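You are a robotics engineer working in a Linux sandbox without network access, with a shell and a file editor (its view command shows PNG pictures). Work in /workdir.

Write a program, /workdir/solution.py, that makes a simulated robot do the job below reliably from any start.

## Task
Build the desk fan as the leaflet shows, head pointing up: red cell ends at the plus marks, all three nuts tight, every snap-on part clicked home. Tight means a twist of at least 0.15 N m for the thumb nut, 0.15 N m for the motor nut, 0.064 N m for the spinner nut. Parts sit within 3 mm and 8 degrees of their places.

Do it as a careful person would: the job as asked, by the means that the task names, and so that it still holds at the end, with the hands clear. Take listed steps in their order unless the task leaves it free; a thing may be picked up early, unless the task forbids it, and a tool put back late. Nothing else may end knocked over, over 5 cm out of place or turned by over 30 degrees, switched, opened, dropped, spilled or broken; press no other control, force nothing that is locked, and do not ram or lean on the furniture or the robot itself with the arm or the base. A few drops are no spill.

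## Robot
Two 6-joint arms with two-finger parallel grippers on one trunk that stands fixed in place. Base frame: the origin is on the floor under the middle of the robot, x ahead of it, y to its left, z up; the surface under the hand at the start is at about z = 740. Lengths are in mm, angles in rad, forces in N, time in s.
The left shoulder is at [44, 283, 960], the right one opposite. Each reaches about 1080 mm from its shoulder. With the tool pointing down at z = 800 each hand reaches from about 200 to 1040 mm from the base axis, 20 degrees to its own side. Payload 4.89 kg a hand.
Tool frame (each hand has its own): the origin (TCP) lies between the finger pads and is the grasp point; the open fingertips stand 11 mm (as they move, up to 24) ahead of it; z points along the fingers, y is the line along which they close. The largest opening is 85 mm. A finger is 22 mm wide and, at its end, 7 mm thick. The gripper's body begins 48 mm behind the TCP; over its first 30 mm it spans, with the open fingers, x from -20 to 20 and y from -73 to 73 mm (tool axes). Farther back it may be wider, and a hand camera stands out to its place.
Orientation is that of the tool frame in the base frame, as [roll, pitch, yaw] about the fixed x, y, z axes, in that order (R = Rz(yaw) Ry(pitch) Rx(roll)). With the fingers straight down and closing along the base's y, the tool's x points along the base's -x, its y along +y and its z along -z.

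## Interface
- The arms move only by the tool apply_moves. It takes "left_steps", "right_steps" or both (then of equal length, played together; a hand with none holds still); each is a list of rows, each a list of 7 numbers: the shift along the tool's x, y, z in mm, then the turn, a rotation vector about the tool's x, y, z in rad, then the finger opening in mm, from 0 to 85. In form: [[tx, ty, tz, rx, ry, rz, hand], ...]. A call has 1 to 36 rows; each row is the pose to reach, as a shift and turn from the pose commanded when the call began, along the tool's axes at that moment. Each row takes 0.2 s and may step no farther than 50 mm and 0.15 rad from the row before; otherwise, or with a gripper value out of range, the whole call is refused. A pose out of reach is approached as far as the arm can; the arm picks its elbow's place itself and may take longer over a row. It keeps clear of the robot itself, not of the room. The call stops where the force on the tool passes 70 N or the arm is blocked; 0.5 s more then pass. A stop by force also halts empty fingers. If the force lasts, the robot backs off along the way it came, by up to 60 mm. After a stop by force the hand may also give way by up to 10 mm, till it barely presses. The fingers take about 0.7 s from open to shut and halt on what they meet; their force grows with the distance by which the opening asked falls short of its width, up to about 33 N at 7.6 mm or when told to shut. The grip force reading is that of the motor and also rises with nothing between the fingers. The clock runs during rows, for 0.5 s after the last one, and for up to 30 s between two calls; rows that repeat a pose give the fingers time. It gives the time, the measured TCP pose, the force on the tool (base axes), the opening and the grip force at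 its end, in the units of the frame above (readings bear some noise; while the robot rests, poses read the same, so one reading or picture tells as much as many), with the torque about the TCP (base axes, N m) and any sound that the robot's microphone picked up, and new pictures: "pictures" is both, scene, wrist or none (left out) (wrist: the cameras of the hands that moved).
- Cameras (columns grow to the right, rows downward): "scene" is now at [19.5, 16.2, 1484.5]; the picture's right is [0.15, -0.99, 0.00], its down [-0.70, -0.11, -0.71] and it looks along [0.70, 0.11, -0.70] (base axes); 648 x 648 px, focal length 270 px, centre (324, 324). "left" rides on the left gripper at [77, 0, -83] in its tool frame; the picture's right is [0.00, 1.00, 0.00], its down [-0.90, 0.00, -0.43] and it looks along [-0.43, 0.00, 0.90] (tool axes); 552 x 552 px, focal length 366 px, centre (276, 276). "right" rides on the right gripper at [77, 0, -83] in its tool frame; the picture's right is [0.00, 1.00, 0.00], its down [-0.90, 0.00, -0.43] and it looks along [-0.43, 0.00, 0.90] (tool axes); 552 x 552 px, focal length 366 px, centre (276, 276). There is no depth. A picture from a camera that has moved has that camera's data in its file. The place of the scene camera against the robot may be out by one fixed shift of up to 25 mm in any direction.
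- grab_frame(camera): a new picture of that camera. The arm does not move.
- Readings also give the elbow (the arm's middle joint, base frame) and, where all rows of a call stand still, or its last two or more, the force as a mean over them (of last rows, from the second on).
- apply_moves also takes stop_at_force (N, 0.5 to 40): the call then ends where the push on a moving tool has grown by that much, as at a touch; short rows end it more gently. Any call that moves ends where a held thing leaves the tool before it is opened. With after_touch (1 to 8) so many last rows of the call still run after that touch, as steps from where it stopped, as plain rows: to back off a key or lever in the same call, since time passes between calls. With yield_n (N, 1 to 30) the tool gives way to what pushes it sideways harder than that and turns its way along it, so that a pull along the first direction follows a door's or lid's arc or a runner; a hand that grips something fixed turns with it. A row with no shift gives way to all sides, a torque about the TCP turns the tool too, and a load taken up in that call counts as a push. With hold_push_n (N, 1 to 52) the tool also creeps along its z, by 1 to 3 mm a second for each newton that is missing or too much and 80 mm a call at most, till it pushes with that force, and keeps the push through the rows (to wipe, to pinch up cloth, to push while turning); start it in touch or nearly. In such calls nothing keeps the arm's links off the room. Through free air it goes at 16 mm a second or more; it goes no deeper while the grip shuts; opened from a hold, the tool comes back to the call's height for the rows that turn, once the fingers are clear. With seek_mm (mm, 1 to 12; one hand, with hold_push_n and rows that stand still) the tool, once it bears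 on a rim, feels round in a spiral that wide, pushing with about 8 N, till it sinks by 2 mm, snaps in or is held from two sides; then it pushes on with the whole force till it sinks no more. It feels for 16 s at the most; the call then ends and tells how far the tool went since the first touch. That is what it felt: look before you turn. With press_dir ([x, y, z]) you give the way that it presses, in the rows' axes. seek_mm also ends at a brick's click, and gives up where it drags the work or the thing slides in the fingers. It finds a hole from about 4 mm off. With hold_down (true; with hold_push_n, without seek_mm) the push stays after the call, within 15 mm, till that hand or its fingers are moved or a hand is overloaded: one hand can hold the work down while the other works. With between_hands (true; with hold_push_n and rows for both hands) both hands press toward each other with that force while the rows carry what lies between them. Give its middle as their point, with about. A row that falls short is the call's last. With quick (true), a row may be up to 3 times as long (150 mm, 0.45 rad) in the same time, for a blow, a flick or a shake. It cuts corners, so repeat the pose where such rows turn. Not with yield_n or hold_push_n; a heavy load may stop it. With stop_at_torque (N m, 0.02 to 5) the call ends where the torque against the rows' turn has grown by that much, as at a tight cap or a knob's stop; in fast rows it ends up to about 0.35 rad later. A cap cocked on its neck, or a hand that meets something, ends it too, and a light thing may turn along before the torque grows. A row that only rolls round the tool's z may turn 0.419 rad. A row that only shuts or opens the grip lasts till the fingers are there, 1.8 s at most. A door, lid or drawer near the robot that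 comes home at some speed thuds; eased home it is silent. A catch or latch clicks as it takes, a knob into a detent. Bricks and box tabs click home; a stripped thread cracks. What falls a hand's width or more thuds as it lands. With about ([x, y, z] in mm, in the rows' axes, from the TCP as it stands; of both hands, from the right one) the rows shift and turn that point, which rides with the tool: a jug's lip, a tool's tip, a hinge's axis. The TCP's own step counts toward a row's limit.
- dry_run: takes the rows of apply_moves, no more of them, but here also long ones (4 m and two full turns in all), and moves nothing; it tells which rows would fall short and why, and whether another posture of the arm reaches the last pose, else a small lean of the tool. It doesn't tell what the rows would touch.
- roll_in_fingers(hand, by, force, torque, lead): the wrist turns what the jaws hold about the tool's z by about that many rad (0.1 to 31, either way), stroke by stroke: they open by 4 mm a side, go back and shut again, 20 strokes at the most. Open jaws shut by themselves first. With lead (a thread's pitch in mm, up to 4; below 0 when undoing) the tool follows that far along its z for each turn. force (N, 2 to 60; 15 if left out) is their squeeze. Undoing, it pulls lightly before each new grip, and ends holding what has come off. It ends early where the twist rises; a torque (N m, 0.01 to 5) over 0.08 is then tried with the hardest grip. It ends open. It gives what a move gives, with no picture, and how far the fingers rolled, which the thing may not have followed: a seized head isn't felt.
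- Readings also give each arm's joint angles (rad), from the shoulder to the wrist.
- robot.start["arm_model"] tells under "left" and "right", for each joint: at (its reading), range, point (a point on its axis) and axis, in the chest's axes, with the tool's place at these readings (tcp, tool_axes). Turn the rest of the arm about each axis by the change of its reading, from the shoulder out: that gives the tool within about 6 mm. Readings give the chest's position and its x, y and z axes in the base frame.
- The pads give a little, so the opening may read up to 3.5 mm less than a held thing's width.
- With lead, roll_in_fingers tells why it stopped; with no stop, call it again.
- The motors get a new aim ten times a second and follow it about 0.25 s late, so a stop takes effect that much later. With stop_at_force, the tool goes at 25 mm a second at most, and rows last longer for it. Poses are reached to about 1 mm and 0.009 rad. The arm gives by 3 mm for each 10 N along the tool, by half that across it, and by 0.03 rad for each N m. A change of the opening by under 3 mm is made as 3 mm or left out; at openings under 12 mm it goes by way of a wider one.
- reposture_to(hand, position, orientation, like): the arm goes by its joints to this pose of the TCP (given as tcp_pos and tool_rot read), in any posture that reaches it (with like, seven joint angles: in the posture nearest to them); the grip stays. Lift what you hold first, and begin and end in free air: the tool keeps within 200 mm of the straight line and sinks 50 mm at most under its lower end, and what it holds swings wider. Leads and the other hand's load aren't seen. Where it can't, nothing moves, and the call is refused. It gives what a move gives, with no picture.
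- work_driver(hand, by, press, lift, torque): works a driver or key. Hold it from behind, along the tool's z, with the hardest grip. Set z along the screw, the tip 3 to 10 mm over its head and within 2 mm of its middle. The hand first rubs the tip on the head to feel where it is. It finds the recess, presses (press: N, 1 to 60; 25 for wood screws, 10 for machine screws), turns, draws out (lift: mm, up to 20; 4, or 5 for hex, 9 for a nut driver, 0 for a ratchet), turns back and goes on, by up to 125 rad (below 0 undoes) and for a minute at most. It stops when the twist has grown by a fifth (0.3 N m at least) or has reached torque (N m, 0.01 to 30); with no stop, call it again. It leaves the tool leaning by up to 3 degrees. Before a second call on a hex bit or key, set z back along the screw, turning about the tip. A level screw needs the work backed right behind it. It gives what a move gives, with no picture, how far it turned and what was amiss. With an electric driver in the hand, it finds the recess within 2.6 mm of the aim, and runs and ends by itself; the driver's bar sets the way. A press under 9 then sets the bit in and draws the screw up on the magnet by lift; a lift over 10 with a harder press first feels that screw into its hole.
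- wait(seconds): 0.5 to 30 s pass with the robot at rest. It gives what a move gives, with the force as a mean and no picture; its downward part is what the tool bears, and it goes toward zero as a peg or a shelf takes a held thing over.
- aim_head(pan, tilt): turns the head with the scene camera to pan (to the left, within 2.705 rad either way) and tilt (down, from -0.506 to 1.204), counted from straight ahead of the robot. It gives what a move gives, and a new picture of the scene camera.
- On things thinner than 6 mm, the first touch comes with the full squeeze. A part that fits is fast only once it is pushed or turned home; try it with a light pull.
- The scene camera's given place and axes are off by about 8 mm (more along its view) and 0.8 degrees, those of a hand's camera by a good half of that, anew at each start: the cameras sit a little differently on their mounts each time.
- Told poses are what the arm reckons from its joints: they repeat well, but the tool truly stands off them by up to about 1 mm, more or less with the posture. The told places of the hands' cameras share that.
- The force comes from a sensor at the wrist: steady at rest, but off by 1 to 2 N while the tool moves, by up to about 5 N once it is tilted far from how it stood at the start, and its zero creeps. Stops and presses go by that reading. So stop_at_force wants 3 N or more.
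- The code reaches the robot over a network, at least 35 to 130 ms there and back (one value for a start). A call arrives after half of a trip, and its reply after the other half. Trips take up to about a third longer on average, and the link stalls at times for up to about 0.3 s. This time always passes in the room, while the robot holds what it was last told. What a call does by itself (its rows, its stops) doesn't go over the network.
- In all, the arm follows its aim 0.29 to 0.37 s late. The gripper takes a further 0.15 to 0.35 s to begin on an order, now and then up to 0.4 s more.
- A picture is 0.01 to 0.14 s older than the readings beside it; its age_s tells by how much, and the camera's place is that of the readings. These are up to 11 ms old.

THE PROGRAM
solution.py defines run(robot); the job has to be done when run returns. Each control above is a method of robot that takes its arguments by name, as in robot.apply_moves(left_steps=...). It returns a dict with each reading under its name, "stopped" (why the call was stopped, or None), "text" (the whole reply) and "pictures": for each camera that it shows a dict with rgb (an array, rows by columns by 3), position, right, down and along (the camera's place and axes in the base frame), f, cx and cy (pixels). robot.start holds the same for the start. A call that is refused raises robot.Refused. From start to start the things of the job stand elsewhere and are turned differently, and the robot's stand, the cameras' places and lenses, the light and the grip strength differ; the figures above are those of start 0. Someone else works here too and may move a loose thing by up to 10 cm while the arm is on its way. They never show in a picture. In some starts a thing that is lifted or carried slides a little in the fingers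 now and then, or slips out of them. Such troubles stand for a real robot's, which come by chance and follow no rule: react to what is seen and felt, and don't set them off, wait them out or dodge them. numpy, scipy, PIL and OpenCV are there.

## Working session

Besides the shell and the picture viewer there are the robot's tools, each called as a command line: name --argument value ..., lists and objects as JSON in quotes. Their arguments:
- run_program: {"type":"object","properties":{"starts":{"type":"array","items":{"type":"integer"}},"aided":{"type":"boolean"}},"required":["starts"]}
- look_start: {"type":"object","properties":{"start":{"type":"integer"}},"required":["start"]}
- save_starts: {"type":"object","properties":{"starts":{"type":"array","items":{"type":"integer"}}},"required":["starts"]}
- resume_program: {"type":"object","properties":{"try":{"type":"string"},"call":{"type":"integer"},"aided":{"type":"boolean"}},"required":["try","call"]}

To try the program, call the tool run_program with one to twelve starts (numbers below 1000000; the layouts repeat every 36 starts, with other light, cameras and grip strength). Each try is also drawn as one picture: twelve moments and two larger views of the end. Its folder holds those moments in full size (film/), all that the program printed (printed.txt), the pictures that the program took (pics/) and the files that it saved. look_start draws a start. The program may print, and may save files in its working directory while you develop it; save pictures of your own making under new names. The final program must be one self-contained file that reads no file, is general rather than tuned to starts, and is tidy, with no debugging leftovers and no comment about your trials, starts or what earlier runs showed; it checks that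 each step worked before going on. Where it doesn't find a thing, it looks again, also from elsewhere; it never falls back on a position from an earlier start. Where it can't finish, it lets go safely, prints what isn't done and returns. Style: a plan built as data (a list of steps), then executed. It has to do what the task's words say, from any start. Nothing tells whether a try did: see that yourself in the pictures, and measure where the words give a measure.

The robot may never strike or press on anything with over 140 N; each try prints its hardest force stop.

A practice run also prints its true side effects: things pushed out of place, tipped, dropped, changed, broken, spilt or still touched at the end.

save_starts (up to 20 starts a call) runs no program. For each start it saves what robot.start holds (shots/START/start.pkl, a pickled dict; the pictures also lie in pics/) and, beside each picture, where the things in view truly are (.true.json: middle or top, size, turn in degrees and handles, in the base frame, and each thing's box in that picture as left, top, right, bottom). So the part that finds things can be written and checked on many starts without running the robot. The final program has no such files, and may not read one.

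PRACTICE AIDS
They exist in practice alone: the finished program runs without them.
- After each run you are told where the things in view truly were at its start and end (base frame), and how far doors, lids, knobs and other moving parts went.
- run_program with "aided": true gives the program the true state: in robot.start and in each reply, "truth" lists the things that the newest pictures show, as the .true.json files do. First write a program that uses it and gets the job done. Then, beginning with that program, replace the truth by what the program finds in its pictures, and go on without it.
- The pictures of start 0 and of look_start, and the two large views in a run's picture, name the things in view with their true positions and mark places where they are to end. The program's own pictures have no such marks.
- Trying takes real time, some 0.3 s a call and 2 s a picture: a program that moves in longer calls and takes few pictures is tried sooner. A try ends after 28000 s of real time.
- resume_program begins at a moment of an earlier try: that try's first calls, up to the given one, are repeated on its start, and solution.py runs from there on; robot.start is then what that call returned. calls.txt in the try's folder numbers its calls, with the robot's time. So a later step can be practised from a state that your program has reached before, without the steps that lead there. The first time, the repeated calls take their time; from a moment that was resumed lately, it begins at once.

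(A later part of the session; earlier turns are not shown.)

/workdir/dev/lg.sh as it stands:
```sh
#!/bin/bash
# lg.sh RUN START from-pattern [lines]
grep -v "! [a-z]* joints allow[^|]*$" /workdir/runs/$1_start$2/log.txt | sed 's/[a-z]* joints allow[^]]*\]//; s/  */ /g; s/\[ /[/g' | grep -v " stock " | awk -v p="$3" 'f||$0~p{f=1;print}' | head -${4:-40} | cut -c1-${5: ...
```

run_program --starts '[0,1,2,4,5,6,7,8]' --aided true

```text
start 0: the program ran to its end; ended at 2336 s after 1107 calls; force stops 0; side effects: none; picture: runs/013_start0/film.png
truly, at the start (base frame, mm): round fan base middle [743.0, 121.0, 772.0], turned -91.0 degrees; steel ballast middle [926.0, 307.0, 750.0], turned 124.0 degrees; long cell middle [657.0, 509.0, 757.0], turned 2.0 degrees; long cell middle [652.0, 613.0, 749.0], turned -40.0 degrees; fan yoke middle [808.0, 351.0, 781.0], turned -79.0 degrees; motor guard middle [677.0, -65.0, 769.0], turned -89.0 degrees; large motor middle [869.0, 60.0, 774.0], turned 137.0 degrees; large rotor middle [854.0, 553.0, 751.0], turned -25.0 degrees; domed guard middle [877.0, -301.0, 759.0], turned 43.0 degrees; speed board middle [986.0, 386.0, 755.0], turned -32.0 degrees; base deck middle [674.0, 321.0, 750.0], turned -86.0 degrees; speed knob middle [894.0, 241.0, 747.0], turned 141.0 degrees; thumb nut middle [581.0, 141.0, 748.0], turned -31.0 degrees; pivot cap middle [932.0, 183.0, 748.0], turned -165.0 degrees; pivot cap middle [881.0, 146.0, 748.0], turned 66.0 degrees; motor nut middle [910.0, -67.0, 749.0], turned -150.0 degrees
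truly, at the end (base frame, mm): round fan base middle [744.0, 122.0, 772.0], turned -90.0 degrees; fan yoke middle [745.0, 122.0, 823.0], turned -90.0 degrees; motor guard middle [745.0, 122.0, 845.0], turned -90.0 degrees; large rotor middle [748.0, 121.0, 864.0], turned -90.0 degrees; domed guard middle [746.0, 122.0, 889.0], turned 90.0 degrees; base deck middle [744.0, 122.0, 776.0], turned -89.0 degrees; speed knob middle [701.0, 122.0, 781.0], turned -89.0 degrees; pivot cap middle [744.0, 36.0, 864.0], turned 90.0 degrees; pivot cap middle [745.0, 208.0, 864.0], turned 90.0 degrees; motor nut middle [745.0, 122.0, 843.0], turned -165.0 degrees; guard rivet middle [828.0, 122.0, 878.0], turned -35.0 degrees; guard rivet middle [662.0, 122.0, 878.0], turned -9.0 degrees; hub plug middle [746.0, 122.0, 907.0], turned -19.0 degrees; cell holder middle [659.0, 475.0, 750.0], turned -88.0 degrees
ballast: the fingers did not close on the ballast.
ballast: the ballast is no longer where it was.
The cell has slid in the fingers.
The cell does not go in yet.
The cell does not go in yet.
The cell does not go in yet.
The cell does not go in yet.
The cell does not go in yet.
The cell does not go in yet.
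first cell: the cell does not go in.
The pivot cap has slid in the fingers.
The pivot cap has slid in the fingers.
The pivot cap does not go in yet.
The pivot cap has slid in the fingers.
The pivot cap does not go in yet.
The pivot cap does not go in yet.
The pivot cap does not go in yet.
The pivot cap does not go in yet.
The pivot cap does not go in yet.
The pivot cap does not go in yet.
second pivot cap: the pivot cap does not go in.
The pivot cap has slid in the fingers.
The pivot cap does not go in yet.
The pivot cap does not go in yet.
The pivot cap does not go in yet.
The pivot cap does not go in yet.
The pivot cap does not go in yet.
The pivot cap does not go in yet.
second pivot cap: the pivot cap does not go in.
The pivot cap has slid in the fingers.
Trouble: the robot refused a call: row 1 steps farther than a row can; nothing moved.
The fan is built.

start 1: the program ran to its end; ended at 1268 s after 601 calls; force stops 0; side effects: none; picture: runs/013_start1/film.png
truly, at the start (base frame, mm): round fan base middle [639.0, 186.0, 772.0], turned -85.0 degrees; steel ballast middle [501.0, 255.0, 750.0], turned 112.0 degrees; long cell middle [593.0, 697.0, 749.0], turned 115.0 degrees; long cell middle [552.0, 613.0, 749.0], turned 0.0 degrees; fan yoke middle [738.0, 446.0, 781.0], turned 50.0 degrees; motor guard middle [575.0, -11.0, 769.0], turned -96.0 degrees; large motor middle [648.0, -167.0, 774.0], turned 69.0 degrees; large rotor middle [855.0, 638.0, 751.0], turned -83.0 degrees; domed guard middle [822.0, -160.0, 759.0], turned 7.0 degrees; speed board middle [816.0, 311.0, 755.0], turned 60.0 degrees; base deck middle [536.0, 380.0, 750.0], turned -87.0 degrees; thumb nut middle [507.0, 155.0, 748.0], turned 57.0 degrees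; pivot cap middle [811.0, 195.0, 748.0], turned -97.0 degrees; pivot cap middle [786.0, 147.0, 748.0], turned -121.0 degrees; motor nut middle [722.0, -21.0, 749.0], turned -91.0 degrees; spinner nut middle [574.0, -215.0, 748.0], turned 88.0 degrees
truly, at the end (base frame, mm): round fan base middle [639.0, 188.0, 772.0], turned -83.0 degrees; fan yoke middle [640.0, 188.0, 823.0], turned -84.0 degrees; motor guard middle [639.0, 188.0, 845.0], turned -84.0 degrees; large motor middle [653.0, 174.0, 862.0], turned 75.0 degrees; large rotor middle [855.0, 638.0, 751.0], turned -83.0 degrees; domed guard middle [822.0, -160.0, 759.0], turned 7.0 degrees; base deck middle [639.0, 188.0, 776.0], turned -83.0 degrees; speed knob middle [597.0, 183.0, 781.0], turned -83.0 degrees; pivot cap middle [631.0, 273.0, 864.0], turned -84.0 degrees; pivot cap middle [648.0, 102.0, 864.0], turned 97.0 degrees; motor nut middle [722.0, -21.0, 749.0], turned -91.0 degrees; spinner nut middle [574.0, -215.0, 748.0], turned 88.0 degrees; guard rivet middle [752.0, 265.0, 751.0], turned -77.0 degrees; hub plug middle [797.0, 57.0, 748.0], turned -45.0 degrees; cell holder middle [542.0, 530.0, 750.0], turned -87.0 degrees
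The cell has slid in the fingers.
The speed knob does not go in yet.
first pivot cap: the fingers did not close on the pivot cap.
first pivot cap: the pivot cap is no longer where it was.
The pivot cap has slid in the fingers.
The pivot cap does not go in yet.
The pivot cap does not go in yet.
The pivot cap does not go in yet.
The pivot cap has slid in the fingers.
motor: the motor slipped out of the fingers.
motor: the motor is no longer where it was.
motor: the motor slipped out of the fingers.
motor: no hand can take the motor.
motor: no hand can take the motor.
Not done: motor, motor nut, rotor, spinner nut, domed guard, first push pin, second push pin, push pins pushed home, hub plug.

start 2: the program ran to its end; ended at 2298 s after 1117 calls; force stops 0; side effects: none; picture: runs/013_start2/film.png
truly, at the start (base frame, mm): round fan base middle [708.0, -30.0, 772.0], turned -91.0 degrees; steel ballast middle [810.0, 146.0, 750.0], turned -106.0 degrees; long cell middle [599.0, 456.0, 749.0], turned -178.0 degrees; long cell middle [737.0, 435.0, 749.0], turned 25.0 degrees; fan yoke middle [748.0, 209.0, 781.0], turned -85.0 degrees; motor guard middle [673.0, -222.0, 769.0], turned -88.0 degrees; large motor middle [807.0, -183.0, 774.0], turned -143.0 degrees; large rotor middle [919.0, 409.0, 751.0], turned 86.0 degrees; domed guard middle [803.0, -501.0, 759.0], turned 69.0 degrees; speed board middle [883.0, -34.0, 755.0], turned -41.0 degrees; base deck middle [631.0, 169.0, 750.0], turned 87.0 degrees; speed knob middle [877.0, 247.0, 747.0], turned 19.0 degrees; thumb nut middle [583.0, 51.0, 748.0], turned -45.0 degrees; pivot cap middle [901.0, 144.0, 748.0], turned 23.0 degrees; pivot cap middle [930.0, 84.0, 748.0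], turned -25.0 degrees; motor nut middle [888.0, -267.0, 749.0], turned -156.0 degrees
truly, at the end (base frame, mm): round fan base middle [708.0, -32.0, 772.0], turned -91.0 degrees; fan yoke middle [709.0, -31.0, 823.0], turned -92.0 degrees; motor guard middle [709.0, -31.0, 845.0], turned -92.0 degrees; large rotor middle [707.0, -31.0, 864.0], turned 88.0 degrees; domed guard middle [710.0, -31.0, 889.0], turned 88.0 degrees; base deck middle [708.0, -32.0, 776.0], turned -92.0 degrees; speed knob middle [665.0, -31.0, 781.0], turned -91.0 degrees; pivot cap middle [712.0, 55.0, 864.0], turned -92.0 degrees; pivot cap middle [706.0, -117.0, 864.0], turned -92.0 degrees; motor nut middle [709.0, -31.0, 843.0], turned -128.0 degrees; hub plug middle [877.0, -100.0, 748.0], turned -144.0 degrees; cell holder middle [651.0, 323.0, 750.0], turned -86.0 degrees
ballast: the fingers did not close on the ballast.
ballast: the ballast is no longer where it was.
The speed board has slid in the fingers.
The speed board does not go in yet.
The speed board does not go in yet.
The speed board does not go in yet.
The speed board does not go in yet.
The speed board does not go in yet.
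The speed board does not go in yet.
speed board: the speed board does not go in.
The speed board has slid in the fingers.
The pivot cap has slid in the fingers.
The pivot cap has slid in the fingers.
The pivot cap does not go in yet.
The pivot cap does not go in yet.
The pivot cap does not go in yet.
The pivot cap does not go in yet.
The pivot cap does not go in yet.
The pivot cap does not go in yet.
second pivot cap: the pivot cap does not go in.
The pivot cap has slid in the fingers.
The pivot cap has slid in the fingers.
The pivot cap does not go in yet.
The pivot cap does not go in yet.
The pivot cap does not go in yet.
The pivot cap does not go in yet.
The pivot cap does not go in yet.
The pivot cap does not go in yet.
second pivot cap: the pivot cap does not go in.
The pivot cap has slid in the fingers.
The pivot cap does not go in yet.
The pivot cap does not go in yet.
The pivot cap does not go in yet.
The pivot cap does not go in yet.
The pivot cap does not go in yet.
The pivot cap does not go in yet.
second pivot cap: the pivot cap does not go in.
The pivot cap has slid in the fingers.
Trouble: the robot refused a call: row 1 steps farther than a row can; nothing moved.
The pivot cap has slid in the fingers.
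The pivot cap has slid in the fingers.
The spinner nut has slid in the fingers.
first push pin: the fan is not to be seen.
first push pin: the fan is not to be seen.
first push pin: the fan is not to be seen.
first push pin: the fan is not to be seen.
first push pin: the fan is not to be seen.
Not done: first push pin, second push pin, push pins pushed home, hub plug.

start 4: the program ran to its end; ended at 2934 s after 1562 calls; force stops 0; side effects: none; picture: runs/013_start4/film.png
truly, at the start (base frame, mm): round fan base middle [591.0, 130.0, 772.0], turned -93.0 degrees; steel ballast middle [474.0, 156.0, 750.0], turned 11.0 degrees; long cell middle [452.0, 423.0, 749.0], turned 139.0 degrees; long cell middle [597.0, 578.0, 749.0], turned 99.0 degrees; fan yoke middle [756.0, 434.0, 781.0], turned 179.0 degrees; motor guard middle [570.0, -73.0, 769.0], turned -89.0 degrees; large motor middle [732.0, 155.0, 774.0], turned -16.0 degrees; large rotor middle [806.0, 569.0, 751.0], turned 106.0 degrees; domed guard middle [689.0, -241.0, 759.0], turned -94.0 degrees; speed board middle [616.0, 503.0, 755.0], turned -94.0 degrees; base deck middle [547.0, 299.0, 750.0], turned -89.0 degrees; speed knob middle [786.0, 191.0, 747.0], turned -102.0 degrees; thumb nut middle [472.0, 96.0, 748.0], turned -33.0 degrees; pivot cap middle [802.0, -9.0, 748.0], turned -46.0 degrees; pivot cap middle [752.0, 91.0, 748.0], turned 66.0 degrees; motor nut middle [730.0, -39.0, 749.0], turned -94.0 degrees
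truly, at the end (base frame, mm): round fan base middle [596.0, 125.0, 772.0], turned -92.0 degrees; fan yoke middle [596.0, 125.0, 823.0], turned 87.0 degrees; motor guard middle [596.0, 126.0, 845.0], turned -93.0 degrees; large rotor middle [593.0, 127.0, 864.0], turned 87.0 degrees; domed guard middle [595.0, 125.0, 889.0], turned -93.0 degrees; base deck middle [596.0, 125.0, 776.0], turned -92.0 degrees; speed knob middle [553.0, 126.0, 781.0], turned -92.0 degrees; pivot cap middle [592.0, 40.0, 864.0], turned 87.0 degrees; pivot cap middle [600.0, 211.0, 864.0], turned 87.0 degrees; guard rivet middle [513.0, 130.0, 878.0], turned -34.0 degrees; hub plug middle [710.0, 290.0, 748.0], turned -139.0 degrees; cell holder middle [542.0, 480.0, 750.0], turned -87.0 degrees
The pivot cap has slid in the fingers.
The pivot cap has slid in the fingers.
The pivot cap does not go in yet.
The pivot cap does not go in yet.
The pivot cap does not go in yet.
The pivot cap does not go in yet.
The pivot cap does not go in yet.
The pivot cap does not go in yet.
first pivot cap: the pivot cap does not go in.
The pivot cap has slid in the fingers.
The pivot cap does not go in yet.
The pivot cap does not go in yet.
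The pivot cap does not go in yet.
The pivot cap does not go in yet.
The pivot cap has slid in the fingers.
The pivot cap does not go in yet.
The pivot cap has slid in the fingers.
The pivot cap does not go in yet.
rotor: the fingers did not close on the rotor.
rotor: the rotor is no longer where it was.
spinner nut: the spinner nut does not get tight.
The push pin has slid in the fingers.
first push pin: the fan is not to be seen.
first push pin: the fan is not to be seen.
first push pin: the fan is not to be seen.
hub plug: the robot refused a call: row 1 steps farther than a row can; nothing moved.
hub plug: the fan is not to be seen.
hub plug: the fan is not to be seen.
hub plug: the fan is not to be seen.
hub plug: the fan is not to be seen.
Not done: hub plug.

start 5: the program ran to its end; ended at 2151 s after 1100 calls; force stops 0; side effects: none; picture: runs/013_start5/film.png
truly, at the start (base frame, mm): round fan base middle [747.0, 137.0, 772.0], turned -87.0 degrees; steel ballast middle [611.0, 204.0, 750.0], turned -24.0 degrees; long cell middle [641.0, 579.0, 749.0], turned 118.0 degrees; long cell middle [576.0, 466.0, 749.0], turned 91.0 degrees; fan yoke middle [772.0, 329.0, 781.0], turned -68.0 degrees; motor guard middle [682.0, -61.0, 769.0], turned -87.0 degrees; large motor middle [836.0, -140.0, 774.0], turned 57.0 degrees; large rotor middle [809.0, 510.0, 751.0], turned -91.0 degrees; domed guard middle [768.0, -295.0, 759.0], turned -73.0 degrees; speed board middle [968.0, 351.0, 755.0], turned 12.0 degrees; base deck middle [599.0, 325.0, 750.0], turned 75.0 degrees; speed knob middle [861.0, 193.0, 747.0], turned -161.0 degrees; thumb nut middle [583.0, 94.0, 748.0], turned 36.0 degrees; pivot cap middle [914.0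, 270.0, 748.0], turned -126.0 degrees; pivot cap middle [934.0, -38.0, 748.0], turned -171.0 degrees; motor nut middle [869.0, -32.0, 749.0], turned 155.0 degrees
truly, at the end (base frame, mm): round fan base middle [751.0, 135.0, 772.0], turned -83.0 degrees; fan yoke middle [752.0, 135.0, 823.0], turned -85.0 degrees; motor guard middle [752.0, 135.0, 845.0], turned -85.0 degrees; large rotor middle [754.0, 134.0, 864.0], turned -121.0 degrees; domed guard middle [752.0, 135.0, 889.0], turned -85.0 degrees; base deck middle [751.0, 135.0, 776.0], turned -84.0 degrees; speed knob middle [709.0, 130.0, 781.0], turned -84.0 degrees; pivot cap middle [743.0, 221.0, 864.0], turned 96.0 degrees; pivot cap middle [760.0, 50.0, 864.0], turned -84.0 degrees; motor nut middle [752.0, 135.0, 843.0], turned 175.0 degrees; guard rivet middle [669.0, 127.0, 878.0], turned 36.0 degrees; guard rivet middle [835.0, 143.0, 878.0], turned 78.0 degrees; hub plug middle [752.0, 135.0, 907.0], turned -37.0 degrees; cell holder middle [642.0, 480.0, 750.0], turned -87.0 degrees
The pivot cap has slid in the fingers.
The pivot cap does not go in yet.
The pivot cap does not go in yet.
The push pin has slid in the fingers.
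The fan is built.

start 6: the program ran to its end; ended at 2336 s after 1213 calls; force stops 0; side effects: none; picture: runs/013_start6/film.png
truly, at the start (base frame, mm): round fan base middle [770.0, 130.0, 772.0], turned -96.0 degrees; steel ballast middle [629.0, 198.0, 750.0], turned -74.0 degrees; long cell middle [784.0, 394.0, 749.0], turned -154.0 degrees; long cell middle [607.0, 561.0, 749.0], turned 69.0 degrees; fan yoke middle [846.0, 327.0, 781.0], turned -94.0 degrees; motor guard middle [756.0, -76.0, 769.0], turned -89.0 degrees; large motor middle [896.0, 16.0, 774.0], turned -101.0 degrees; large rotor middle [883.0, 582.0, 751.0], turned -34.0 degrees; domed guard middle [773.0, -323.0, 759.0], turned 139.0 degrees; speed board middle [1001.0, 429.0, 755.0], turned 14.0 degrees; base deck middle [726.0, 311.0, 750.0], turned -94.0 degrees; speed knob middle [993.0, 175.0, 747.0], turned 116.0 degrees; thumb nut middle [646.0, 73.0, 748.0], turned 127.0 degrees; pivot cap middle [980.0, 364.0, 748.0], turned 71.0 degrees; pivot cap middle [946.0, 305.0, 748.0], turned -86.0 degrees; motor nut middle [968.0, -53.0, 749.0], turned 83.0 degrees
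truly, at the end (base frame, mm): round fan base middle [771.0, 130.0, 772.0], turned -98.0 degrees; fan yoke middle [772.0, 131.0, 823.0], turned 82.0 degrees; motor guard middle [772.0, 130.0, 845.0], turned -98.0 degrees; large rotor middle [775.0, 131.0, 864.0], turned -63.0 degrees; domed guard middle [771.0, 131.0, 889.0], turned -100.0 degrees; base deck middle [771.0, 130.0, 776.0], turned -98.0 degrees; speed knob middle [729.0, 136.0, 781.0], turned -98.0 degrees; pivot cap middle [785.0, 216.0, 866.0], turned 82.0 degrees; pivot cap middle [760.0, 46.0, 866.0], turned -98.0 degrees; motor nut middle [772.0, 130.0, 843.0], turned 120.0 degrees; spinner nut middle [772.0, 130.0, 884.0], turned -158.0 degrees; guard rivet middle [854.0, 118.0, 879.0], turned 98.0 degrees; hub plug middle [922.0, 173.0, 748.0], turned 85.0 degrees; cell holder middle [702.0, 474.0, 750.0], turned -99.0 degrees
The speed knob does not go in yet.
The pivot cap has slid in the fingers.
The pivot cap does not go in yet.
The pivot cap has slid in the fingers.
The pivot cap does not go in yet.
The pivot cap does not go in yet.
The pivot cap does not go in yet.
The pivot cap does not go in yet.
The pivot cap does not go in yet.
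first pivot cap: the pivot cap does not go in.
The pivot cap has slid in the fingers.
Trouble: the robot refused a call: row 1 steps farther than a row can; nothing moved.
The pivot cap has slid in the fingers.
The pivot cap does not go in yet.
The pivot cap does not go in yet.
The pivot cap does not go in yet.
The pivot cap does not go in yet.
The pivot cap has slid in the fingers.
The pivot cap does not go in yet.
The pivot cap does not go in yet.
The pivot cap does not go in yet.
The pivot cap does not go in yet.
The pivot cap does not go in yet.
The pivot cap does not go in yet.
second pivot cap: the pivot cap does not go in.
The pivot cap has slid in the fingers.
The pivot cap does not go in yet.
The pivot cap does not go in yet.
The pivot cap does not go in yet.
The pivot cap does not go in yet.
second push pin: the robot refused a call: row 1 steps farther than a row can; nothing moved.
The push pin has slid in the fingers.
second push pin: the push pin met something on its way down.
second push pin: the push pin is no longer where it was.
second push pin: the fan is not to be seen.
second push pin: the fan is not to be seen.
Not done: second push pin, push pins pushed home, hub plug.

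start 7: the program ran to its end; ended at 1552 s after 719 calls; force stops 0; side effects: none; picture: runs/013_start7/film.png
truly, at the start (base frame, mm): round fan base middle [667.0, 121.0, 772.0], turned -95.0 degrees; steel ballast middle [481.0, 207.0, 750.0], turned 175.0 degrees; long cell middle [548.0, 631.0, 749.0], turned -168.0 degrees; long cell middle [468.0, 436.0, 749.0], turned -179.0 degrees; fan yoke middle [695.0, 325.0, 781.0], turned -86.0 degrees; motor guard middle [563.0, -77.0, 769.0], turned -90.0 degrees; large motor middle [735.0, -66.0, 774.0], turned -10.0 degrees; large rotor middle [686.0, 574.0, 751.0], turned 160.0 degrees; domed guard middle [747.0, -311.0, 759.0], turned -32.0 degrees; speed board middle [803.0, 223.0, 755.0], turned 114.0 degrees; base deck middle [563.0, 328.0, 750.0], turned -79.0 degrees; speed knob middle [815.0, 79.0, 747.0], turned 45.0 degrees; thumb nut middle [522.0, 61.0, 748.0], turned 28.0 degrees; pivot cap middle [683.0, -54.0, 748.0], turned -10.0 degrees; pivot cap middle [779.0, 133.0, 748.0], turned 55.0 degrees; motor nut middle [781.0, -146.0, 749.0], turned -48.0 degrees
truly, at the end (base frame, mm): round fan base middle [673.0, 120.0, 772.0], turned -96.0 degrees; fan yoke middle [673.0, 120.0, 823.0], turned -97.0 degrees; motor guard middle [672.0, 120.0, 845.0], turned -97.0 degrees; large motor middle [735.0, -66.0, 774.0], turned -10.0 degrees; large rotor middle [686.0, 574.0, 751.0], turned 160.0 degrees; domed guard middle [747.0, -311.0, 759.0], turned -32.0 degrees; base deck middle [673.0, 120.0, 776.0], turned -96.0 degrees; speed knob middle [630.0, 124.0, 781.0], turned -96.0 degrees; pivot cap middle [684.0, 205.0, 864.0], turned -97.0 degrees; pivot cap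 middle [662.0, 31.0, 868.0], turned -97.0 degrees; motor nut middle [781.0, -146.0, 749.0], turned -48.0 degrees; spinner nut middle [498.0, -213.0, 748.0], turned -28.0 degrees; guard rivet middle [800.0, 456.0, 751.0], turned 37.0 degrees; hub plug middle [849.0, -7.0, 748.0], turned -148.0 degrees; cell holder middle [542.0, 480.0, 750.0], turned -87.0 degrees
The pivot cap has slid in the fingers.
The pivot cap has slid in the fingers.
The pivot cap does not go in yet.
The pivot cap does not go in yet.
The pivot cap does not go in yet.
The pivot cap does not go in yet.
The pivot cap does not go in yet.
The pivot cap does not go in yet.
second pivot cap: the pivot cap does not go in.
The pivot cap has slid in the fingers.
The pivot cap does not go in yet.
pivot caps pushed home: a pivot cap does not click home.
pivot caps pushed home: a pivot cap does not click home.
pivot caps pushed home: a pivot cap does not click home.
pivot caps pushed home: a pivot cap does not click home.
pivot caps pushed home: a pivot cap does not click home.
Not done: pivot caps pushed home, motor, motor nut, rotor, spinner nut, domed guard, first push pin, second push pin, push pins pushed home, hub plug.

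start 8: the program ran to its end; ended at 1337 s after 698 calls; force stops 0; side effects: none; picture: runs/013_start8/film.png
truly, at the start (base frame, mm): round fan base middle [735.0, 124.0, 772.0], turned -83.0 degrees; steel ballast middle [605.0, 184.0, 750.0], turned -86.0 degrees; long cell middle [580.0, 590.0, 749.0], turned 22.0 degrees; long cell middle [571.0, 467.0, 749.0], turned 103.0 degrees; fan yoke middle [782.0, 326.0, 781.0], turned -90.0 degrees; motor guard middle [670.0, -66.0, 769.0], turned -92.0 degrees; large motor middle [860.0, 142.0, 774.0], turned -166.0 degrees; large rotor middle [794.0, 579.0, 751.0], turned -9.0 degrees; domed guard middle [948.0, -209.0, 759.0], turned -165.0 degrees; speed board middle [902.0, 232.0, 755.0], turned 0.0 degrees; base deck middle [641.0, 304.0, 750.0], turned -89.0 degrees; speed knob middle [879.0, 387.0, 747.0], turned -110.0 degrees; thumb nut middle [593.0, 73.0, 748.0], turned -160.0 degrees; pivot cap middle [815.0, -131.0, 748.0], turned 165.0 degrees; pivot cap middle [925.0, 310.0, 748.0], turned 138.0 degrees; motor nut middle [832.0, -21.0, 749.0], turned -157.0 degrees
truly, at the end (base frame, mm): round fan base middle [736.0, 124.0, 772.0], turned -83.0 degrees; fan yoke middle [736.0, 124.0, 823.0], turned 96.0 degrees; motor guard middle [736.0, 124.0, 845.0], turned -83.0 degrees; large motor middle [860.0, 142.0, 774.0], turned -166.0 degrees; large rotor middle [794.0, 579.0, 751.0], turned -9.0 degrees; domed guard middle [948.0, -209.0, 759.0], turned -165.0 degrees; base deck middle [736.0, 124.0, 776.0], turned -83.0 degrees; speed knob middle [693.0, 118.0, 781.0], turned -82.0 degrees; pivot cap middle [776.0, -98.0, 748.0], turned -151.0 degrees; pivot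 cap middle [925.0, 310.0, 748.0], turned 138.0 degrees; motor nut middle [832.0, -21.0, 749.0], turned -157.0 degrees; spinner nut middle [777.0, -197.0, 748.0], turned -21.0 degrees; guard rivet middle [761.0, 469.0, 751.0], turned 143.0 degrees; guard rivet middle [583.0, 116.0, 751.0], turned 0.0 degrees; hub plug middle [916.0, 54.0, 748.0], turned 47.0 degrees; cell holder middle [655.0, 510.0, 750.0], turned -84.0 degrees
first cell: the fingers did not close on the cell.
first cell: the cell is no longer where it was.
The pivot cap has slid in the fingers.
first pivot cap: the pivot cap slipped out of the fingers.
The pivot cap has slid in the fingers.
The pivot cap does not go in yet.
The pivot cap does not go in yet.
The pivot cap does not go in yet.
The pivot cap does not go in yet.
The pivot cap does not go in yet.
The pivot cap does not go in yet.
first pivot cap: the pivot cap does not go in.
The pivot cap has slid in the fingers.
The pivot cap has slid in the fingers.
The pivot cap does not go in yet.
The pivot cap does not go in yet.
The pivot cap does not go in yet.
The pivot cap does not go in yet.
The pivot cap does not go in yet.
The pivot cap does not go in yet.
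first pivot cap: the pivot cap does not go in.
The pivot cap has slid in the fingers.
Trouble: the robot refused a call: row 1 steps farther than a row can; nothing moved.
The pivot cap has slid in the fingers.
The pivot cap does not go in yet.
The pivot cap has slid in the fingers.
The pivot cap does not go in yet.
The pivot cap does not go in yet.
The pivot cap does not go in yet.
The pivot cap does not go in yet.
The pivot cap does not go in yet.
first pivot cap: the pivot cap does not go in.
The pivot cap has slid in the fingers.
The pivot cap has slid in the fingers.
The pivot cap does not go in yet.
The pivot cap does not go in yet.
The pivot cap does not go in yet.
The pivot cap does not go in yet.
The pivot cap does not go in yet.
The pivot cap does not go in yet.
first pivot cap: the pivot cap does not go in.
Not done: first pivot cap, second pivot cap, pivot caps pushed home, motor, motor nut, rotor, spinner nut, domed guard, first push pin, second push pin, push pins pushed home, hub plug.
```

```bash
cd /workdir; dev/lg.sh 013 5 "== yoke" 230 175 | grep -v "steady\|gripped" | sed 's/ T\[[^]]*\]//; s/r\[0\. 0\. /r[/g; s/-0\. /0 /g; s/0\. /0 /g'
```

```text
== yoke @216 t=446 cpu=48 mem=279 02:12
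 [216] take left yoke(772.2,328.0,740.1 y111.6 t0.1) cost 4.2 taking 1.0 lean 0 w 29.6
 [227] load yoke [0.09 0 -0.34] r[0 0 0.1] s0.49/94 | wide [-0.65 0.11 0.04] r[-0.] s0.57/95 w 30.10
 [230] load yoke [-0.31 -0.12 0.34] r[0.1 0.1 -0.2] s0.68/94 | wide [-0.45 -0.1 0.46] r[0 0.1 -0.1] s0.63/94 w 30.10
 [230] seat base(748.2,134.0,739.9 y-87.6 t0.0) [-0.05 0.12 -0.04] r[-0.] s1.00/1
 [232] touch [0.45 0.48 0.47] F[-0.2 0.7 -0.2]
 [240] fan base(748.2,134.0,739.9 y-87.6 t0.0) [-0.16 -0.12 -0.07] r[0 0 0.1] s0.69/1358 spun [-0.16 -0.13 -0.13] r[0 0 0.1] s0.69/1358 [1.33 1.34]
 [240] check yoke (0.4,-0.7,-0.0 y0.2 t0.1) 0.75 556 0.73 was (0.5,-0.4,0.4 y0.2 t0.3)
== thumb nut @240 t=503 cpu=50 mem=279 02:13
 [240] take left thumb nut(583.2,94.0,739.9 y0.0 t0.0) cost 2.6 taking 0.9 lean 0 w 29.6
 [251] load thumb nut [-0.11 -0.15 0.3 ] r[0 0.5 0 ] s0.48/74 | wide [-2.93 -0.1 3.85] r[0 0.1 0 ] s0.63/76 w 29.60
 [254] load thumb nut [-0.04 -0.05 0.56] r[0 0.5 0 ] s0.61/75 | wide [-1.94 -0.06 3.32] r[0 1. -0.] s0.69/75 w 29.60
 [254] seat base(748.0,133.8,739.8 y-87.5 t0.0) [-0.13 0.47 0.03] r[0 0 0.] s0.77/322
 [256] touch [0.11 -0.18 13.05] F[-0.4 0 -0.9]
 [257] pushed [-0.39 -0.48 7.25] F[-0.8 0.3 4.3]
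 [258] stroke 0 -2.64 [-0.39 -0.48 6.85] F[-1.2 0.9 6.4]
 [264] stroke 1 -2.65 [0.41 0.02 3.05] F[-1.5 0.3 5.2]
 [270] stroke 2 -2.65 [0.11 -0.18 -0.85] F[-0.6 -0.1 3.4]
 [276] stroke 3 -2.64 [0.41 -0.28 -3.35] F[-1.4 0.6 5.6]
 [282] stroke 4 -2.65 [-0.19 -0.28 -3.55] F[-1.3 0.5 4.3]
 [288] stroke 5 -2.65 [0.21 -0.38 -3.45] F[-0.5 1.2 4.2]
 [294] stroke 6 -2.65 [0.01 -0.38 -3.65] F[-0.9 0.3 3.9]
 [300] ! stopped in row 33 (left hand): the torque grew by the amount asked; the commanded pose is now the measured one
 [300] stroke 7 -2.07 [0.31 -0.28 -3.15] F[0.1 0.1 0 ]
 [354] twists [0.04, 0.03, 0.02, 0.04, 0.04, 0.05, 0.06, 0.07, 0.08, 0.08, 0.08, 0.1, 0.11, 0.13, 0.11, 0.13, 0.19, 0.18, 0.22, 0.21, 0.22, 0.21, 0.17, 0.18] zero 0.01 F[-1.3 
 [362] fan base(747.9,134.3,739.9 y-87.5 t0.0) [0.23 0.52 -0.07] r[0 0 -0.7] s0.46/1566 spun [0.21 0.13 -0.08] r[0 0 -2.3] s0.59/1558 [0.83 1.19]
 [362] check thumb nut (-0.3,0.0,0.1 y5.0 t3.1) 0.69 312 0.64 was (1.8,-0.0,-1.6 y5.0 t0.5)
== motor guard @362 t=761 cpu=52 mem=279 02:19
 [362] take left motor guard(682.4,-61.3,739.4 y93.2 t0.0) cost 2.2 taking 0.9 lean 0 w 39.6
 [373] load motor guard [-0.2 -0.25 0.2 ] r[-0.2 0.2 0.2] s0.63/120 | wide [-0.19 -0.24 0.2 ] r[-0.2 0.2 -0.3] s0.76/119 w 38.70
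 [376] load motor guard [0.04 0.26 -0.22] r[0.1 0 -0.6] s0.83/120 | wide [0.03 0.26 -0.23] r[0.1 0 -0.6] s0.83/120 w 38.70
 [376] seat base(748.1,134.4,739.8 y-89.8 t0.0) [0.25 -0.37 -0.02] r[-0.1] s0.74/15
 [378] touch [0.5 0.31 -0.69] F[-0.3 0.2 1.6]
 [386] fan base(748.1,134.4,739.8 y-89.8 t0.0) [-0.21 0.11 0.21] r[0 0 0.4] s0.75/1124 spun [-0.23 0.12 0.26] r[0 0 0.5] s0.75/1124 [1.42 1.44]
 [386] check motor guard (0.4,-0.5,-0.6 y-0.3 t0.1) 0.83 916 0.58 was (0.4,-0.5,-0.7 y-0.4 t0.1)
== first pivot cap @386 t=813 cpu=55 mem=279 02:20
 [386] take left pivot cap(914.2,270.0,740.4 y54.3 t0.1) cost 4.3 taking 1.0 lean 0 w 41.2
 [397] load pivot cap [-0.3 0 -0.17] r[0 -0.4 -0.1] s0.67/42 | wide [-2.37 0.16 1.34] r[0 -4.7 -0.1] s0.93/45 w 41.30
>> The pivot cap has slid in the fingers.
 [400] load pivot cap [-0.12 -0.05 0.04] r[0 0.3 0.2] s0.59/45 | wide [4.36 0 -2.82] r[0.1 12. -0.5] s0.68/42 w 41.30
 [400] seat base(747.9,134.5,740.0 y-89.4 t0.0) [0.11 0.02 -0.13] r[0 0 0.1] s0.78/179
 [402] touch [0.29 0.18 5.68] F[-0.5 0 0.6]
 [403] pushed [0.39 0.68 5.48] F[-1.4 0.4 6.2]
>> The pivot cap does not go in yet.
 [407] load pivot cap [-0.33 -0.07 -0.09] r[0 0.3 0.2] s0.60/45 | wide [4.28 0 -3.19] r[0.1 11.9 -0.5] s0.70/42 w 41.30
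 [407] seat base(748.0,134.6,739.8 y-89.3 t0.0) [0.04 -0.14 -0.06] r[0 0 -0.] s0.77/172
 [409] touch [-0.1 0.22 5.73] F[-0.3 -0.1 0.8]
 [410] pushed [0 0.62 5.43] F[-0.9 0.3 5.8]
>> The pivot cap does not go in yet.
 [414] load pivot cap [-0.16 0 -0.25] r[0 0.2 0.1] s0.63/45 | wide [5.34 0 -4.62] r[0.1 11.5 -0.5] s0.75/42 w 41.30
 [414] seat base(748.1,134.4,739.8 y-89.4 t0.0) [-0.06 -0.02 -0.08] r[0 0 -0.1] s0.78/180
 [416] touch [-0.35 -0.67 5.01] F[-0.6 -0.5 -0.4]
 [417] pushed [-0.15 0.23 -1.29] F[-0.8 -0.5 5. ]
 [425] fan base(748.0,134.4,739.7 y-89.4 t0.0) [-0.37 0.12 0.16] r[-0.6] s0.78/1149 spun [-0.35 0.12 0.2 ] r[-0.6] s0.78/1146 [1.51 1.5 ]
 [425] check pivot cap (-0.6,0.0,1.4 y0.3 t0.3) 0.81 169 0.81 was (-0.3,0.9,-1.3 y-0.2 t0.1)
== second pivot cap @425 t=887 cpu=58 mem=279 02:22
 [432] fan base(747.6,134.5,739.9 y-90.1 t0.0) [0.73 -0.01 0.1 ] r[0 0 0.1] s0.78/1167 spun [0.72 -0.01 0.13] r[0 0 0.1] s0.78/1167 [1.55 1.54]
 [432] take right pivot cap(933.4,-37.6,739.5 y9.2 t0.0) cost 5.1 taking 2.7 lean 20 w 41.2
 [443] load pivot cap [-0.47 0 -0.48] r[0 -0.7 -0.1] s0.61/47 | wide [-0.91 0 -0.13] r[0 -1.9 -0.2] s0.72/47 w 41.30
 [446] load pivot cap [-0.01 -0.38 0.16] r[0 0.6 -0.5] s0.58/47 | wide [-6.21 0.3 7.55] r[0 -1.1 -0.2] s0.58/50 w 41.30
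 [446] seat base(748.4,134.5,740.0 y-89.9 t0.0) [0.19 0.2 0.05] r[0 0 -0.1] s0.66/303
 [448] touch [-0.4 0.26 1.3 ] F[-0.3 1.4 1.4]
 [456] fan base(748.5,134.7,740.0 y-90.0 t0.0) [-0.28 -0.21 0.17] r[0 0 0.2] s0.74/1219 spun [-0.29 -0.23 0.23] r[0 0 0.2] s0.74/1218 [1.43 1.43]
 [456] check pivot cap (-0.1,-0.2,1.3 y0.3 t0.3) 0.76 180 0.76 was (0.1,0.6,1.3 y0.2 t0.5)
== pivot caps pushed home @456 t=953 cpu=61 mem=279 02:23
 [456] check pivot cap (-0.6,0.2,1.3 y0.1 t0.9) 0.84 152 0.84 was (-0.3,0.1,1.5 y0.3 t0.0)
 [457] presser left (751.8,223.8,898.0 y-135.1 t170.3) 60.32
 [458] presser right (749.0,48.6,897.8 y-90.0 t159.9) 60.32
 [459] presser left (751.8,223.8,898.0 y-135.1 t170.3) 60.32
 [460] presser right (749.0,48.6,897.8 y-90.0 t159.9) 60.32
 [462] touch [-0.38 0.33 1.68] F[-0.2 0.1 0.9]
 [463] touch [0.21 0.1 2.46] F[-0.9 2.1 0.4]
 [464] press 7 left [-0.38 0.03 1.38] F[-1.3 0.6 5.9]
 [465] press 7 right [0.31 0 2.16] F[-2. 1.7 6.7]
 [466] press 14 left [-0.18 0.03 0.68] F[-3.8 -2. 13.2]
 [467] ! heard: snap
 [467] press 14 right [-0.49 0.6 1.16] F[-2.9 -1.5 13.4]
 [468] ! heard: snap
 [468] press 20 left [-0.28 0.53 -0.22] F[-2.9 1.8 19.1]
 [469] press 20 right [-0.39 0.5 0.96] F[-4.4 -1.6 20.4]
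 [486] fan base(748.3,134.5,740.2 y-89.8 t0.0) [0.52 -0.08 -0.28] r[0 0 0.] s0.68/1226 spun [0.47 -0.06 -0.37] r[0 0 0.1] s0.69/1225 [1.2 1.22]
 [486] check pivot cap (-0.8,0.0,-0.3 y0.1 t0.7) 0.83 148 0.83 was (-0.4,0.1,1.3 y0.1 t0.0)
 [486] check pivot cap (0.0,-0.1,-0.1 y0.5 t0.9) 0.84 178 0.84 was (-0.2,-0.2,1.3 y0.2 t0.0)
== motor @486 t=1026 cpu=65 mem=279 02:25
 [486] take right motor(835.0,-138.9,740.1 y57.7 t0.0) cost 5.7 taking 1.8 lean 10 w 24
 [497] load motor [0.11 -0.3 0.5 ] r[-0.1 0 -0.1] s0.76/74 | wide [0.07 -0.29 0.59] r[-0.1 0 -0.1] s0.77/74 w 24.00
 [500] load motor [-0.17 -0.23 -0.05] r[0 0.5 0 ] s0.73/74 | wide [-0.32 -0.26 0.63] r[0 1. -0.] s0.72/74 w 24.00
 [500] seat base(748.8,134.4,739.9 y-89.8 t0.0) [-0.02 0.35 0.27] r[0 0 -0.] s0.66/324
 [502] touch [-0.08 0.28 -0.19] F[-0.5 1.5 2.7]
 [510] fan base(748.8,134.8,740.2 y-89.8 t0.0) [0.32 -0.28 -0.03] r[0 0 0.] s0.81/1502 spun [0.32 -0.28 -0.04] r[0 0 0.] s0.81/1502 [1.58 1.58]
 [510] check motor (0.3,-0.1,-0.2 y-0.2 t0.2) 0.82 263 0.75 was (0.2,0.1,-0.2 y-0.1 t0.1)
== motor nut @510 t=1076 cpu=68 mem=279 02:26
 [510] take right motor nut(869.1,-32.3,739.7 y0.0 t0.0) cost 4.9 taking 1.9 lean 0 w 49
 [521] load motor nut [-0.43 -0.08 0.34] r[0 -0.5 0 ] s0.68/99 | wide [-0.86 -0.13 0.73] r[0 -0.9 0 ] s0.72/100 w 48.80
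 [524] load motor nut [-0.13 -0.47 0 ] r[-0.1 0.2 0 ] s0.64/101 | wide [-0.13 -0.47 -0.02] r[-0.1 0.3 0 ] s0.65/101 w 48.80
 [524] seat base(749.1,134.5,740.2 y-89.8 t0.0) [-0.07 0.02 -0.11] r[0 0 -0.] s0.74/233
 [526] touch [0.07 0.55 4.08] F[0.1 1.1 1.2]
 [527] stroke 0 -2.65 [-0.63 0.25 2.88] F[-3.8 -0.4 6.5]
 [533] stroke 1 -2.65 [0.17 0.55 -1.02] F[-1.1 0.3 5.7]
 [539] ! stopped in row 32 (right hand): the torque grew by the amount asked; the commanded pose is now the measured one
 [539] stroke 2 -1.80 [-0.13 0.75 -3.52] F[0.2 0.8 0.6]
 [549] twists [0.21, 0.32] zero -0.01 F[-1.5 -1.3 12.7]
 [557] fan base(749.0,134.5,740.0 y-89.8 t0.0) [0.71 0.3 0.02] r[0 0 0.1] s0.44/1534 spun [0.8 0.17 0.07] r[0 0 6.3] s0.62/1503 [0.6 1.24]
 [557] check motor nut (0.2,-0.0,-0.3 y7.4 t0.4) 0.73 330 0.73 was (1.6,0.6,-0.3 y7.4 t0.7)
== rotor @557 t=1184 cpu=71 mem=279 02:30
 [564] fan base(749.8,134.7,740.1 y-83.5 t0.0) [-0.64 0.25 -0.27] r[0 0 -0.1] s0.77/1528 spun [-0.66 0.26 -0.36] r[0 0 -0.1] s0.77/1528 [1.46 1.48]
 [564] take left rotor(806.3,510.8,739.4 y52.4 t0.1) cost 2.3 taking 0.9 lean 0 w 28
 [575] load rotor [-0.47 -0.32 0.39] r[-0.1 -0.1 0.3] s0.92/126 | wide [-0.48 -0.32 0.42] r[0 -0.1 0.3] s0.92/125 w 27.50
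 [578] load rotor [-0.41 -0.05 -0.03] r[-0.1 0.1 0.1] s0.88/125 | wide [-0.41 -0.05 -0.04] r[-0.1 0.1 0.1] s0.89/124 w 27.50
 [578] seat base(749.2,135.0,739.9 y-83.7 t0.0) [0.08 -0.2 0.09] r[0 0 0.] s0.78/196
 [581] touch [-0.24 -0.52 -0.22] F[0.2 0.4 0.4]
 [589] fan base(749.2,134.8,739.9 y-83.6 t0.0) [-0.14 -0.45 0.02] r[0.1] s0.74/1562 spun [-0.15 -0.47 0.03] r[0.1] s0.74/1562 [1.46 1.45]
 [589] check rotor (0.1,0.3,-0.2 y-0.6 t0.5) 0.88 486 0.78 was (-0.4,-0.1,-0.2 y-0.4 t0.4)
== spinner nut @589 t=1256 cpu=76 mem=279 02:31
 [589] take left spinner nut(614.4,-239.4,739.9 y-0.0 t0.0) cost 3.1 taking 0.9 lean 0 w 25.4
 [600] load spinner nut [-0.67 -0.31 -0.13] r[0 -0.3 0 ] s0.69/47 | wide [-1.24 -0.26 0.45] r[0 -1.5 0 ] s0.71/47 w 25.90
 [603] load spinner nut [0.09 0.21 0.1 ] r[0 -0.2 0 ] s0.55/48 | wide [-1.48 0.18 1.7 ] r[0 -3. -0.] s0.62/47 w 25.90
 [603] seat base(749.1,134.3,740.0 y-83.5 t0.0) [0.08 -0.04 0.09] r[0 0 0.] s0.85/379
 [605] touch [0.25 0.36 6.98] F[-0.3 0.4 0.7]
 [606] stroke 0 -2.65 [0.45 0.16 6.58] F[-1.4 0.2 4.1]
 [612] stroke 1 -2.64 [0.55 -0.14 3.68] F[-0.7 1.4 2.8]
 [618] stroke 2 -2.65 [0.05 0.06 0.68] F[-1.1 1.1 4.6]
 [624] stroke 3 -2.64 [0.25 -0.04 -3.12] F[-2. 1.1 6.3]
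 [630] ! stopped in row 13 (left hand): the torque grew by the amount asked; the commanded pose is now the measured one
 [630] stroke 4 0.92 [0.55 0.46 -3.52] F[-0.6 1.6 0.3]
 [684] twists [0.01, 0.01, 0.01, 0.0, 0.0, 0.02, 0.01, 0.01, -0.02, 0.02, 0.02, 0.01, 0.02, 0.0, 0.01, 0.03, 0.0, 0.01, -0.01, 0.02, 0.02, 0.03, 0.0, 0.01] zero 0.00 F[1. -0.7
 [685] ! stopped in row 16 (left hand): the torque grew by the amount asked; the commanded pose is now the measured one
 [685] stroke 5 -2.31 [0.05 0.16 -0.62] F[0 -0.1 0 ]
 [739] twists [-0.01, 0.01, 0.0, -0.01, -0.01, 0.0, 0.01, 0.02, 0.0, 0.0, 0.0, 0.01, 0.0, 0.0, 0.0, 0.0, 0.01, 0.03, 0.03, 0.04, 0.01, 0.01, 0.01, 0.02] zero 0.01 F[-1.5 1.1 1
 [740] stroke 6 -2.65 [0.95 -0.14 -1.02] F[1.2 0.4 5.5]
 [746] ! stopped in row 9 (left hand): the torque grew by the amount asked; the commanded pose is now the measured one
 [746] stroke 7 1.50 [0.65 0.16 -2.52] F[0.2 0.6 0.8]
 [800] twists [-0.03, -0.02, -0.03, -0.02, -0.01, 0.0, 0.01, 0.0, 0.02, -0.01, -0.02, 0.0, -0.01, 0.0, 0.0, -0.01, -0.03, -0.01, 0.01, 0.0, 0.01, -0.01, 0.01, 0.01] zero 0.01 
 [801] stroke 8 -2.65 [0.25 0.06 -0.82] F[-0.1 1.1 4.8]
 [807] ! stopped in row 4 (left hand): the torque grew by the amount asked; the commanded pose is now the measured one
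 [807] stroke 9 2.24 [0.65 0.26 -2.42] F[0.1 1.1 0.4]
 [861] twists [0.01, 0.05, 0.03, 0.01, 0.02, 0.01, 0.03, 0.06, 0.03, 0.01, 0.02, 0.03, 0.03, 0.01, 0.03, 0.03, 0.01, 0.03, 0.02, 0.02, 0.04, 0.03, 0.02, 0.02] zero -0.01 F[1. 
 [862] stroke 10 -2.65 [0.65 0.06 -1.32] F[-1. 0.2 4.7]
 [868] ! stopped in row 3 (left hand): the torque grew by the amount asked; the commanded pose is now the measured one
 [868] stroke 11 2.54 [0.85 0.06 -2.22] F[-0.2 0.8 0.8]
 [922] twists [0.02, 0.01, 0.02, -0.02, 0.02, 0.02, 0.03, 0.03, 0.01, 0.01, 0.02, 0.03, 0.0, 0.02, 0.02, 0.02, 0.05, 0.01, 0.04, 0.03, 0.04, 0.02, 0.01, 0.02] zero -0.01 F[-1.
 [923] ! stopped in row 6 (left hand): the torque grew by the amount asked; the commanded pose is now the measured one
 [923] stroke 12 -0.89 [1.25 -0.24 -1.22] F[0.2 0.7 0.9]
 [941] twists [0.06, 0.11, 0.1, 0.1, 0.09, 0.42] zero 0.00 F[-2.2 0.6 11.8]
 [949] fan base(749.2,134.3,740.1 y-83.5 t0.0) [1.68 -0.72 0 ] r[-0.4] s0.74/1581 spun [1.75 -0.72 -0.01] r[0 0 -0.4] s0.73/1581 [1.55 1.52]
 [949] check spinner nut (0.3,-0.3,0.9 y-7.3 t0.9) 0.77 219 0.77 was (0.4,-2.8,-0.6 y-7.3 t1.0)
== domed guard @949 t=1815 cpu=79 mem=279 02:53
 [956] fan base(750.9,133.5,740.1 y-83.8 t0.0) [0.8 0.01 -0.06] r[0 0 0.1] s0.72/1648 spun [0.8 0.02 -0.08] r[0 0 0.1] s0.73/1648 [1.45 1.44]
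 [956] take right domed guard(767.3,-294.0,739.7 y-72.7 t0.1) cost 3.2 taking 1.8 lean 10 w 36.8
 [967] load domed guard [-0.17 -0.58 -0.12] r[0.1 -0.2 0.3] s0.78/206 | wide [-0.17 -0.58 -0.12] r[0.1 -0.2 0.3] s0.78/206 w 35.50
 [970] load domed guard [-0.12 0.3 -0.19] r[-0.1 -0.1 0 ] s0.73/206 | wide [-0.13 0.3 -0.2 ] r[-0.1 -0.1 0 ] s0.74/206 w 35.50
 [970] seat base(751.7,133.6,740.0 y-83.7 t0.0) [0.31 0.19 0.05] r[-0.2] s0.60/134
 [972] touch [0.5 -0.02 -0.1 ] F[1. 1.6 0.7]
 [980] fan base(752.0,133.7,740.0 y-84.0 t0.0) [0.13 0.23 -0.09] r[0 0 -0.] s0.63/1254 spun [0.14 0.26 -0.15] r[0 0 -0.1] s0.63/1254 [1.2 1.2]
 [980] check domed guard (-0.1,0.6,-0.3 y0.1 t0.2) 0.76 813 0.66 was (0.1,0.6,-0.1 y0.0 t0.1)
== first push pin @980 t=1879 cpu=84 mem=279 02:55
 [987] fan base(752.1,134.0,740.0 y-84.0 t0.0) [-0.56 0.03 -0.02] r[0 0 -0.2] s0.74/1221 spun [-0.6 0.02 -0.01] r[0 0 -0.2] s0.73/1221 [1.41 1.42]
 [987] take left push pin(712.8,489.4,739.1 y-0.0 t0.0) cost 6.1 taking 1.4 lean 0 w 13
 [998] load push pin [0.04 -0.28 0.49] r[-0.1 0.1 0 ] s0.87/23 | wide [-1.04 -0.27 2.06] r[-0.1 0.2 0 ] s0.87/23 w 12.80
 [1001] load push pin [-0.35 0.28 0.14] r[0.1 0.1 0 ] s0.82/26 | wide [-0.71 0.28 3.83] r[0.1 9.6 0 ] s0.66/30 w 12.80
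 [1001] seat base(751.5,134.0,739.9 y-84.2 t0.0) [-0.08 0.16 -0.08] r[0 0 -0.] s0.81/185
 [1003] touch [-0.24 0.13 -1.55] F[0.5 0 0.9]
 [1011] fan base(751.5,134.2,739.9 y-84.2 t0.0) [-0.58 -0.52 0.01] r[0 0 0.4] s0.75/1261 spun [-0.58 -0.51 0.01] r[0 0 0.4] s0.74/1261 [1.41 1.39]
 [1011] check push pin (-0.7,-0.6,1.2 y0.2 t0.7) 0.87 122 0.86 was (-0.2,-0.1,-1.6 y0.2 t0.3)
== second push pin @1011 t=1947 cpu=90 mem=279 02:56
 [1011] take left push pin(901.1,348.5,738.5 y-0.0 t0.0) cost 6.1 taking 1.4 lean 0 w 13
 [1022] load push pin [-0.11 0.03 0.27] r[0 -0.1 0 ] s0.45/26 | wide [-0.81 0.01 3.8 ] r[0 9.3 0 ] s0.71/30 w 12.80
>> The push pin has slid in the fingers.
 [1025] load push pin [-0.27 -0.19 -0.3 ] r[-0.1 0 0 ] s0.83/29 | wide [0.7 -0.17 -1.48] r[0 0.1 0 ] s0.85/29 w 12.80
 [1025] seat base(750.9,133.6,739.9 y-83.8 t0.0) [0.41 0.26 0.06] r[-0.] s0.63/401
 [1027] touch [0.98 0.38 -1.03] F[1.7 0.2 -1. ]
 [1035] fan base(751.3,133.9,739.9 y-83.8 t0.1) [-1.66 -0.39 -0.01] r[0 0 0.] s0.70/1325 spun [-1.66 -0.4 -0.01] r[0 0 0.] s0.70/1325 [1.27 1.26]
 [1035] check push pin (0.3,-0.1,1.3 y-0.3 t1.0) 0.89 141 0.87 was (1.2,0.4,-1.0 y-0.3 t0.4)
== push pins pushed home @1035 t=1997 cpu=94 mem=279 02:57
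 [1035] check push pin (-0.3,-0.2,1.2 y-0.0 t0.2) 0.86 126 0.84 was (-0.7,-0.4,1.1 y-0.0 t0.1)
 [1036] presser left (833.0,139.7,913.2 y80.8 t170.3) 56.59
 [1037] presser right (668.3,126.2,913.0 y-174.2 t159.9) 56.59
 [1038] presser left (833.0,139.7,913.2 y80.8 t170.3) 56.59
 [1039] presser right (668.3,126.2,913.0 y-174.2 t159.9) 56.59
 [1041] touch [0.25 -0.01 -0.97] F[0.2 0.7 2. ]
 [1042] touch [-0.06 -0.37 5.18] F[1.2 2.4 1. ]
 [1043] press 7 left [0.35 -0.31 -1.47] F[0.1 1.6 6.4]
 [1044] press 7 right [0.34 0.03 4.98] F[0.1 1.4 6.8]
 [1045] press 14 left [0.25 -0.41 -2.17] F[1.2 2.4 13.1]
 [1046] ! heard: snap
 [1046] press 14 right [-0.16 0.43 3.68] F[-1.6 0.6 13.2]
 [1047] ! heard: snap
 [1047] press 20 left [0.55 -0.51 -2.57] F[1.5 0.9 18.6]
 [1048] press 20 right [-0.36 0.43 2.28] F[-5.2 -1.3 18.2]
 [1065] fan base(749.6,133.5,739.9 y-83.8 t0.1) [1.74 0.43 0.09] r[0 0 -0.2] s0.68/1390 spun [1.73 0.45 0.12] r[0 0 -0.3] s0.69/1390 [1.29 1.3 ]
```

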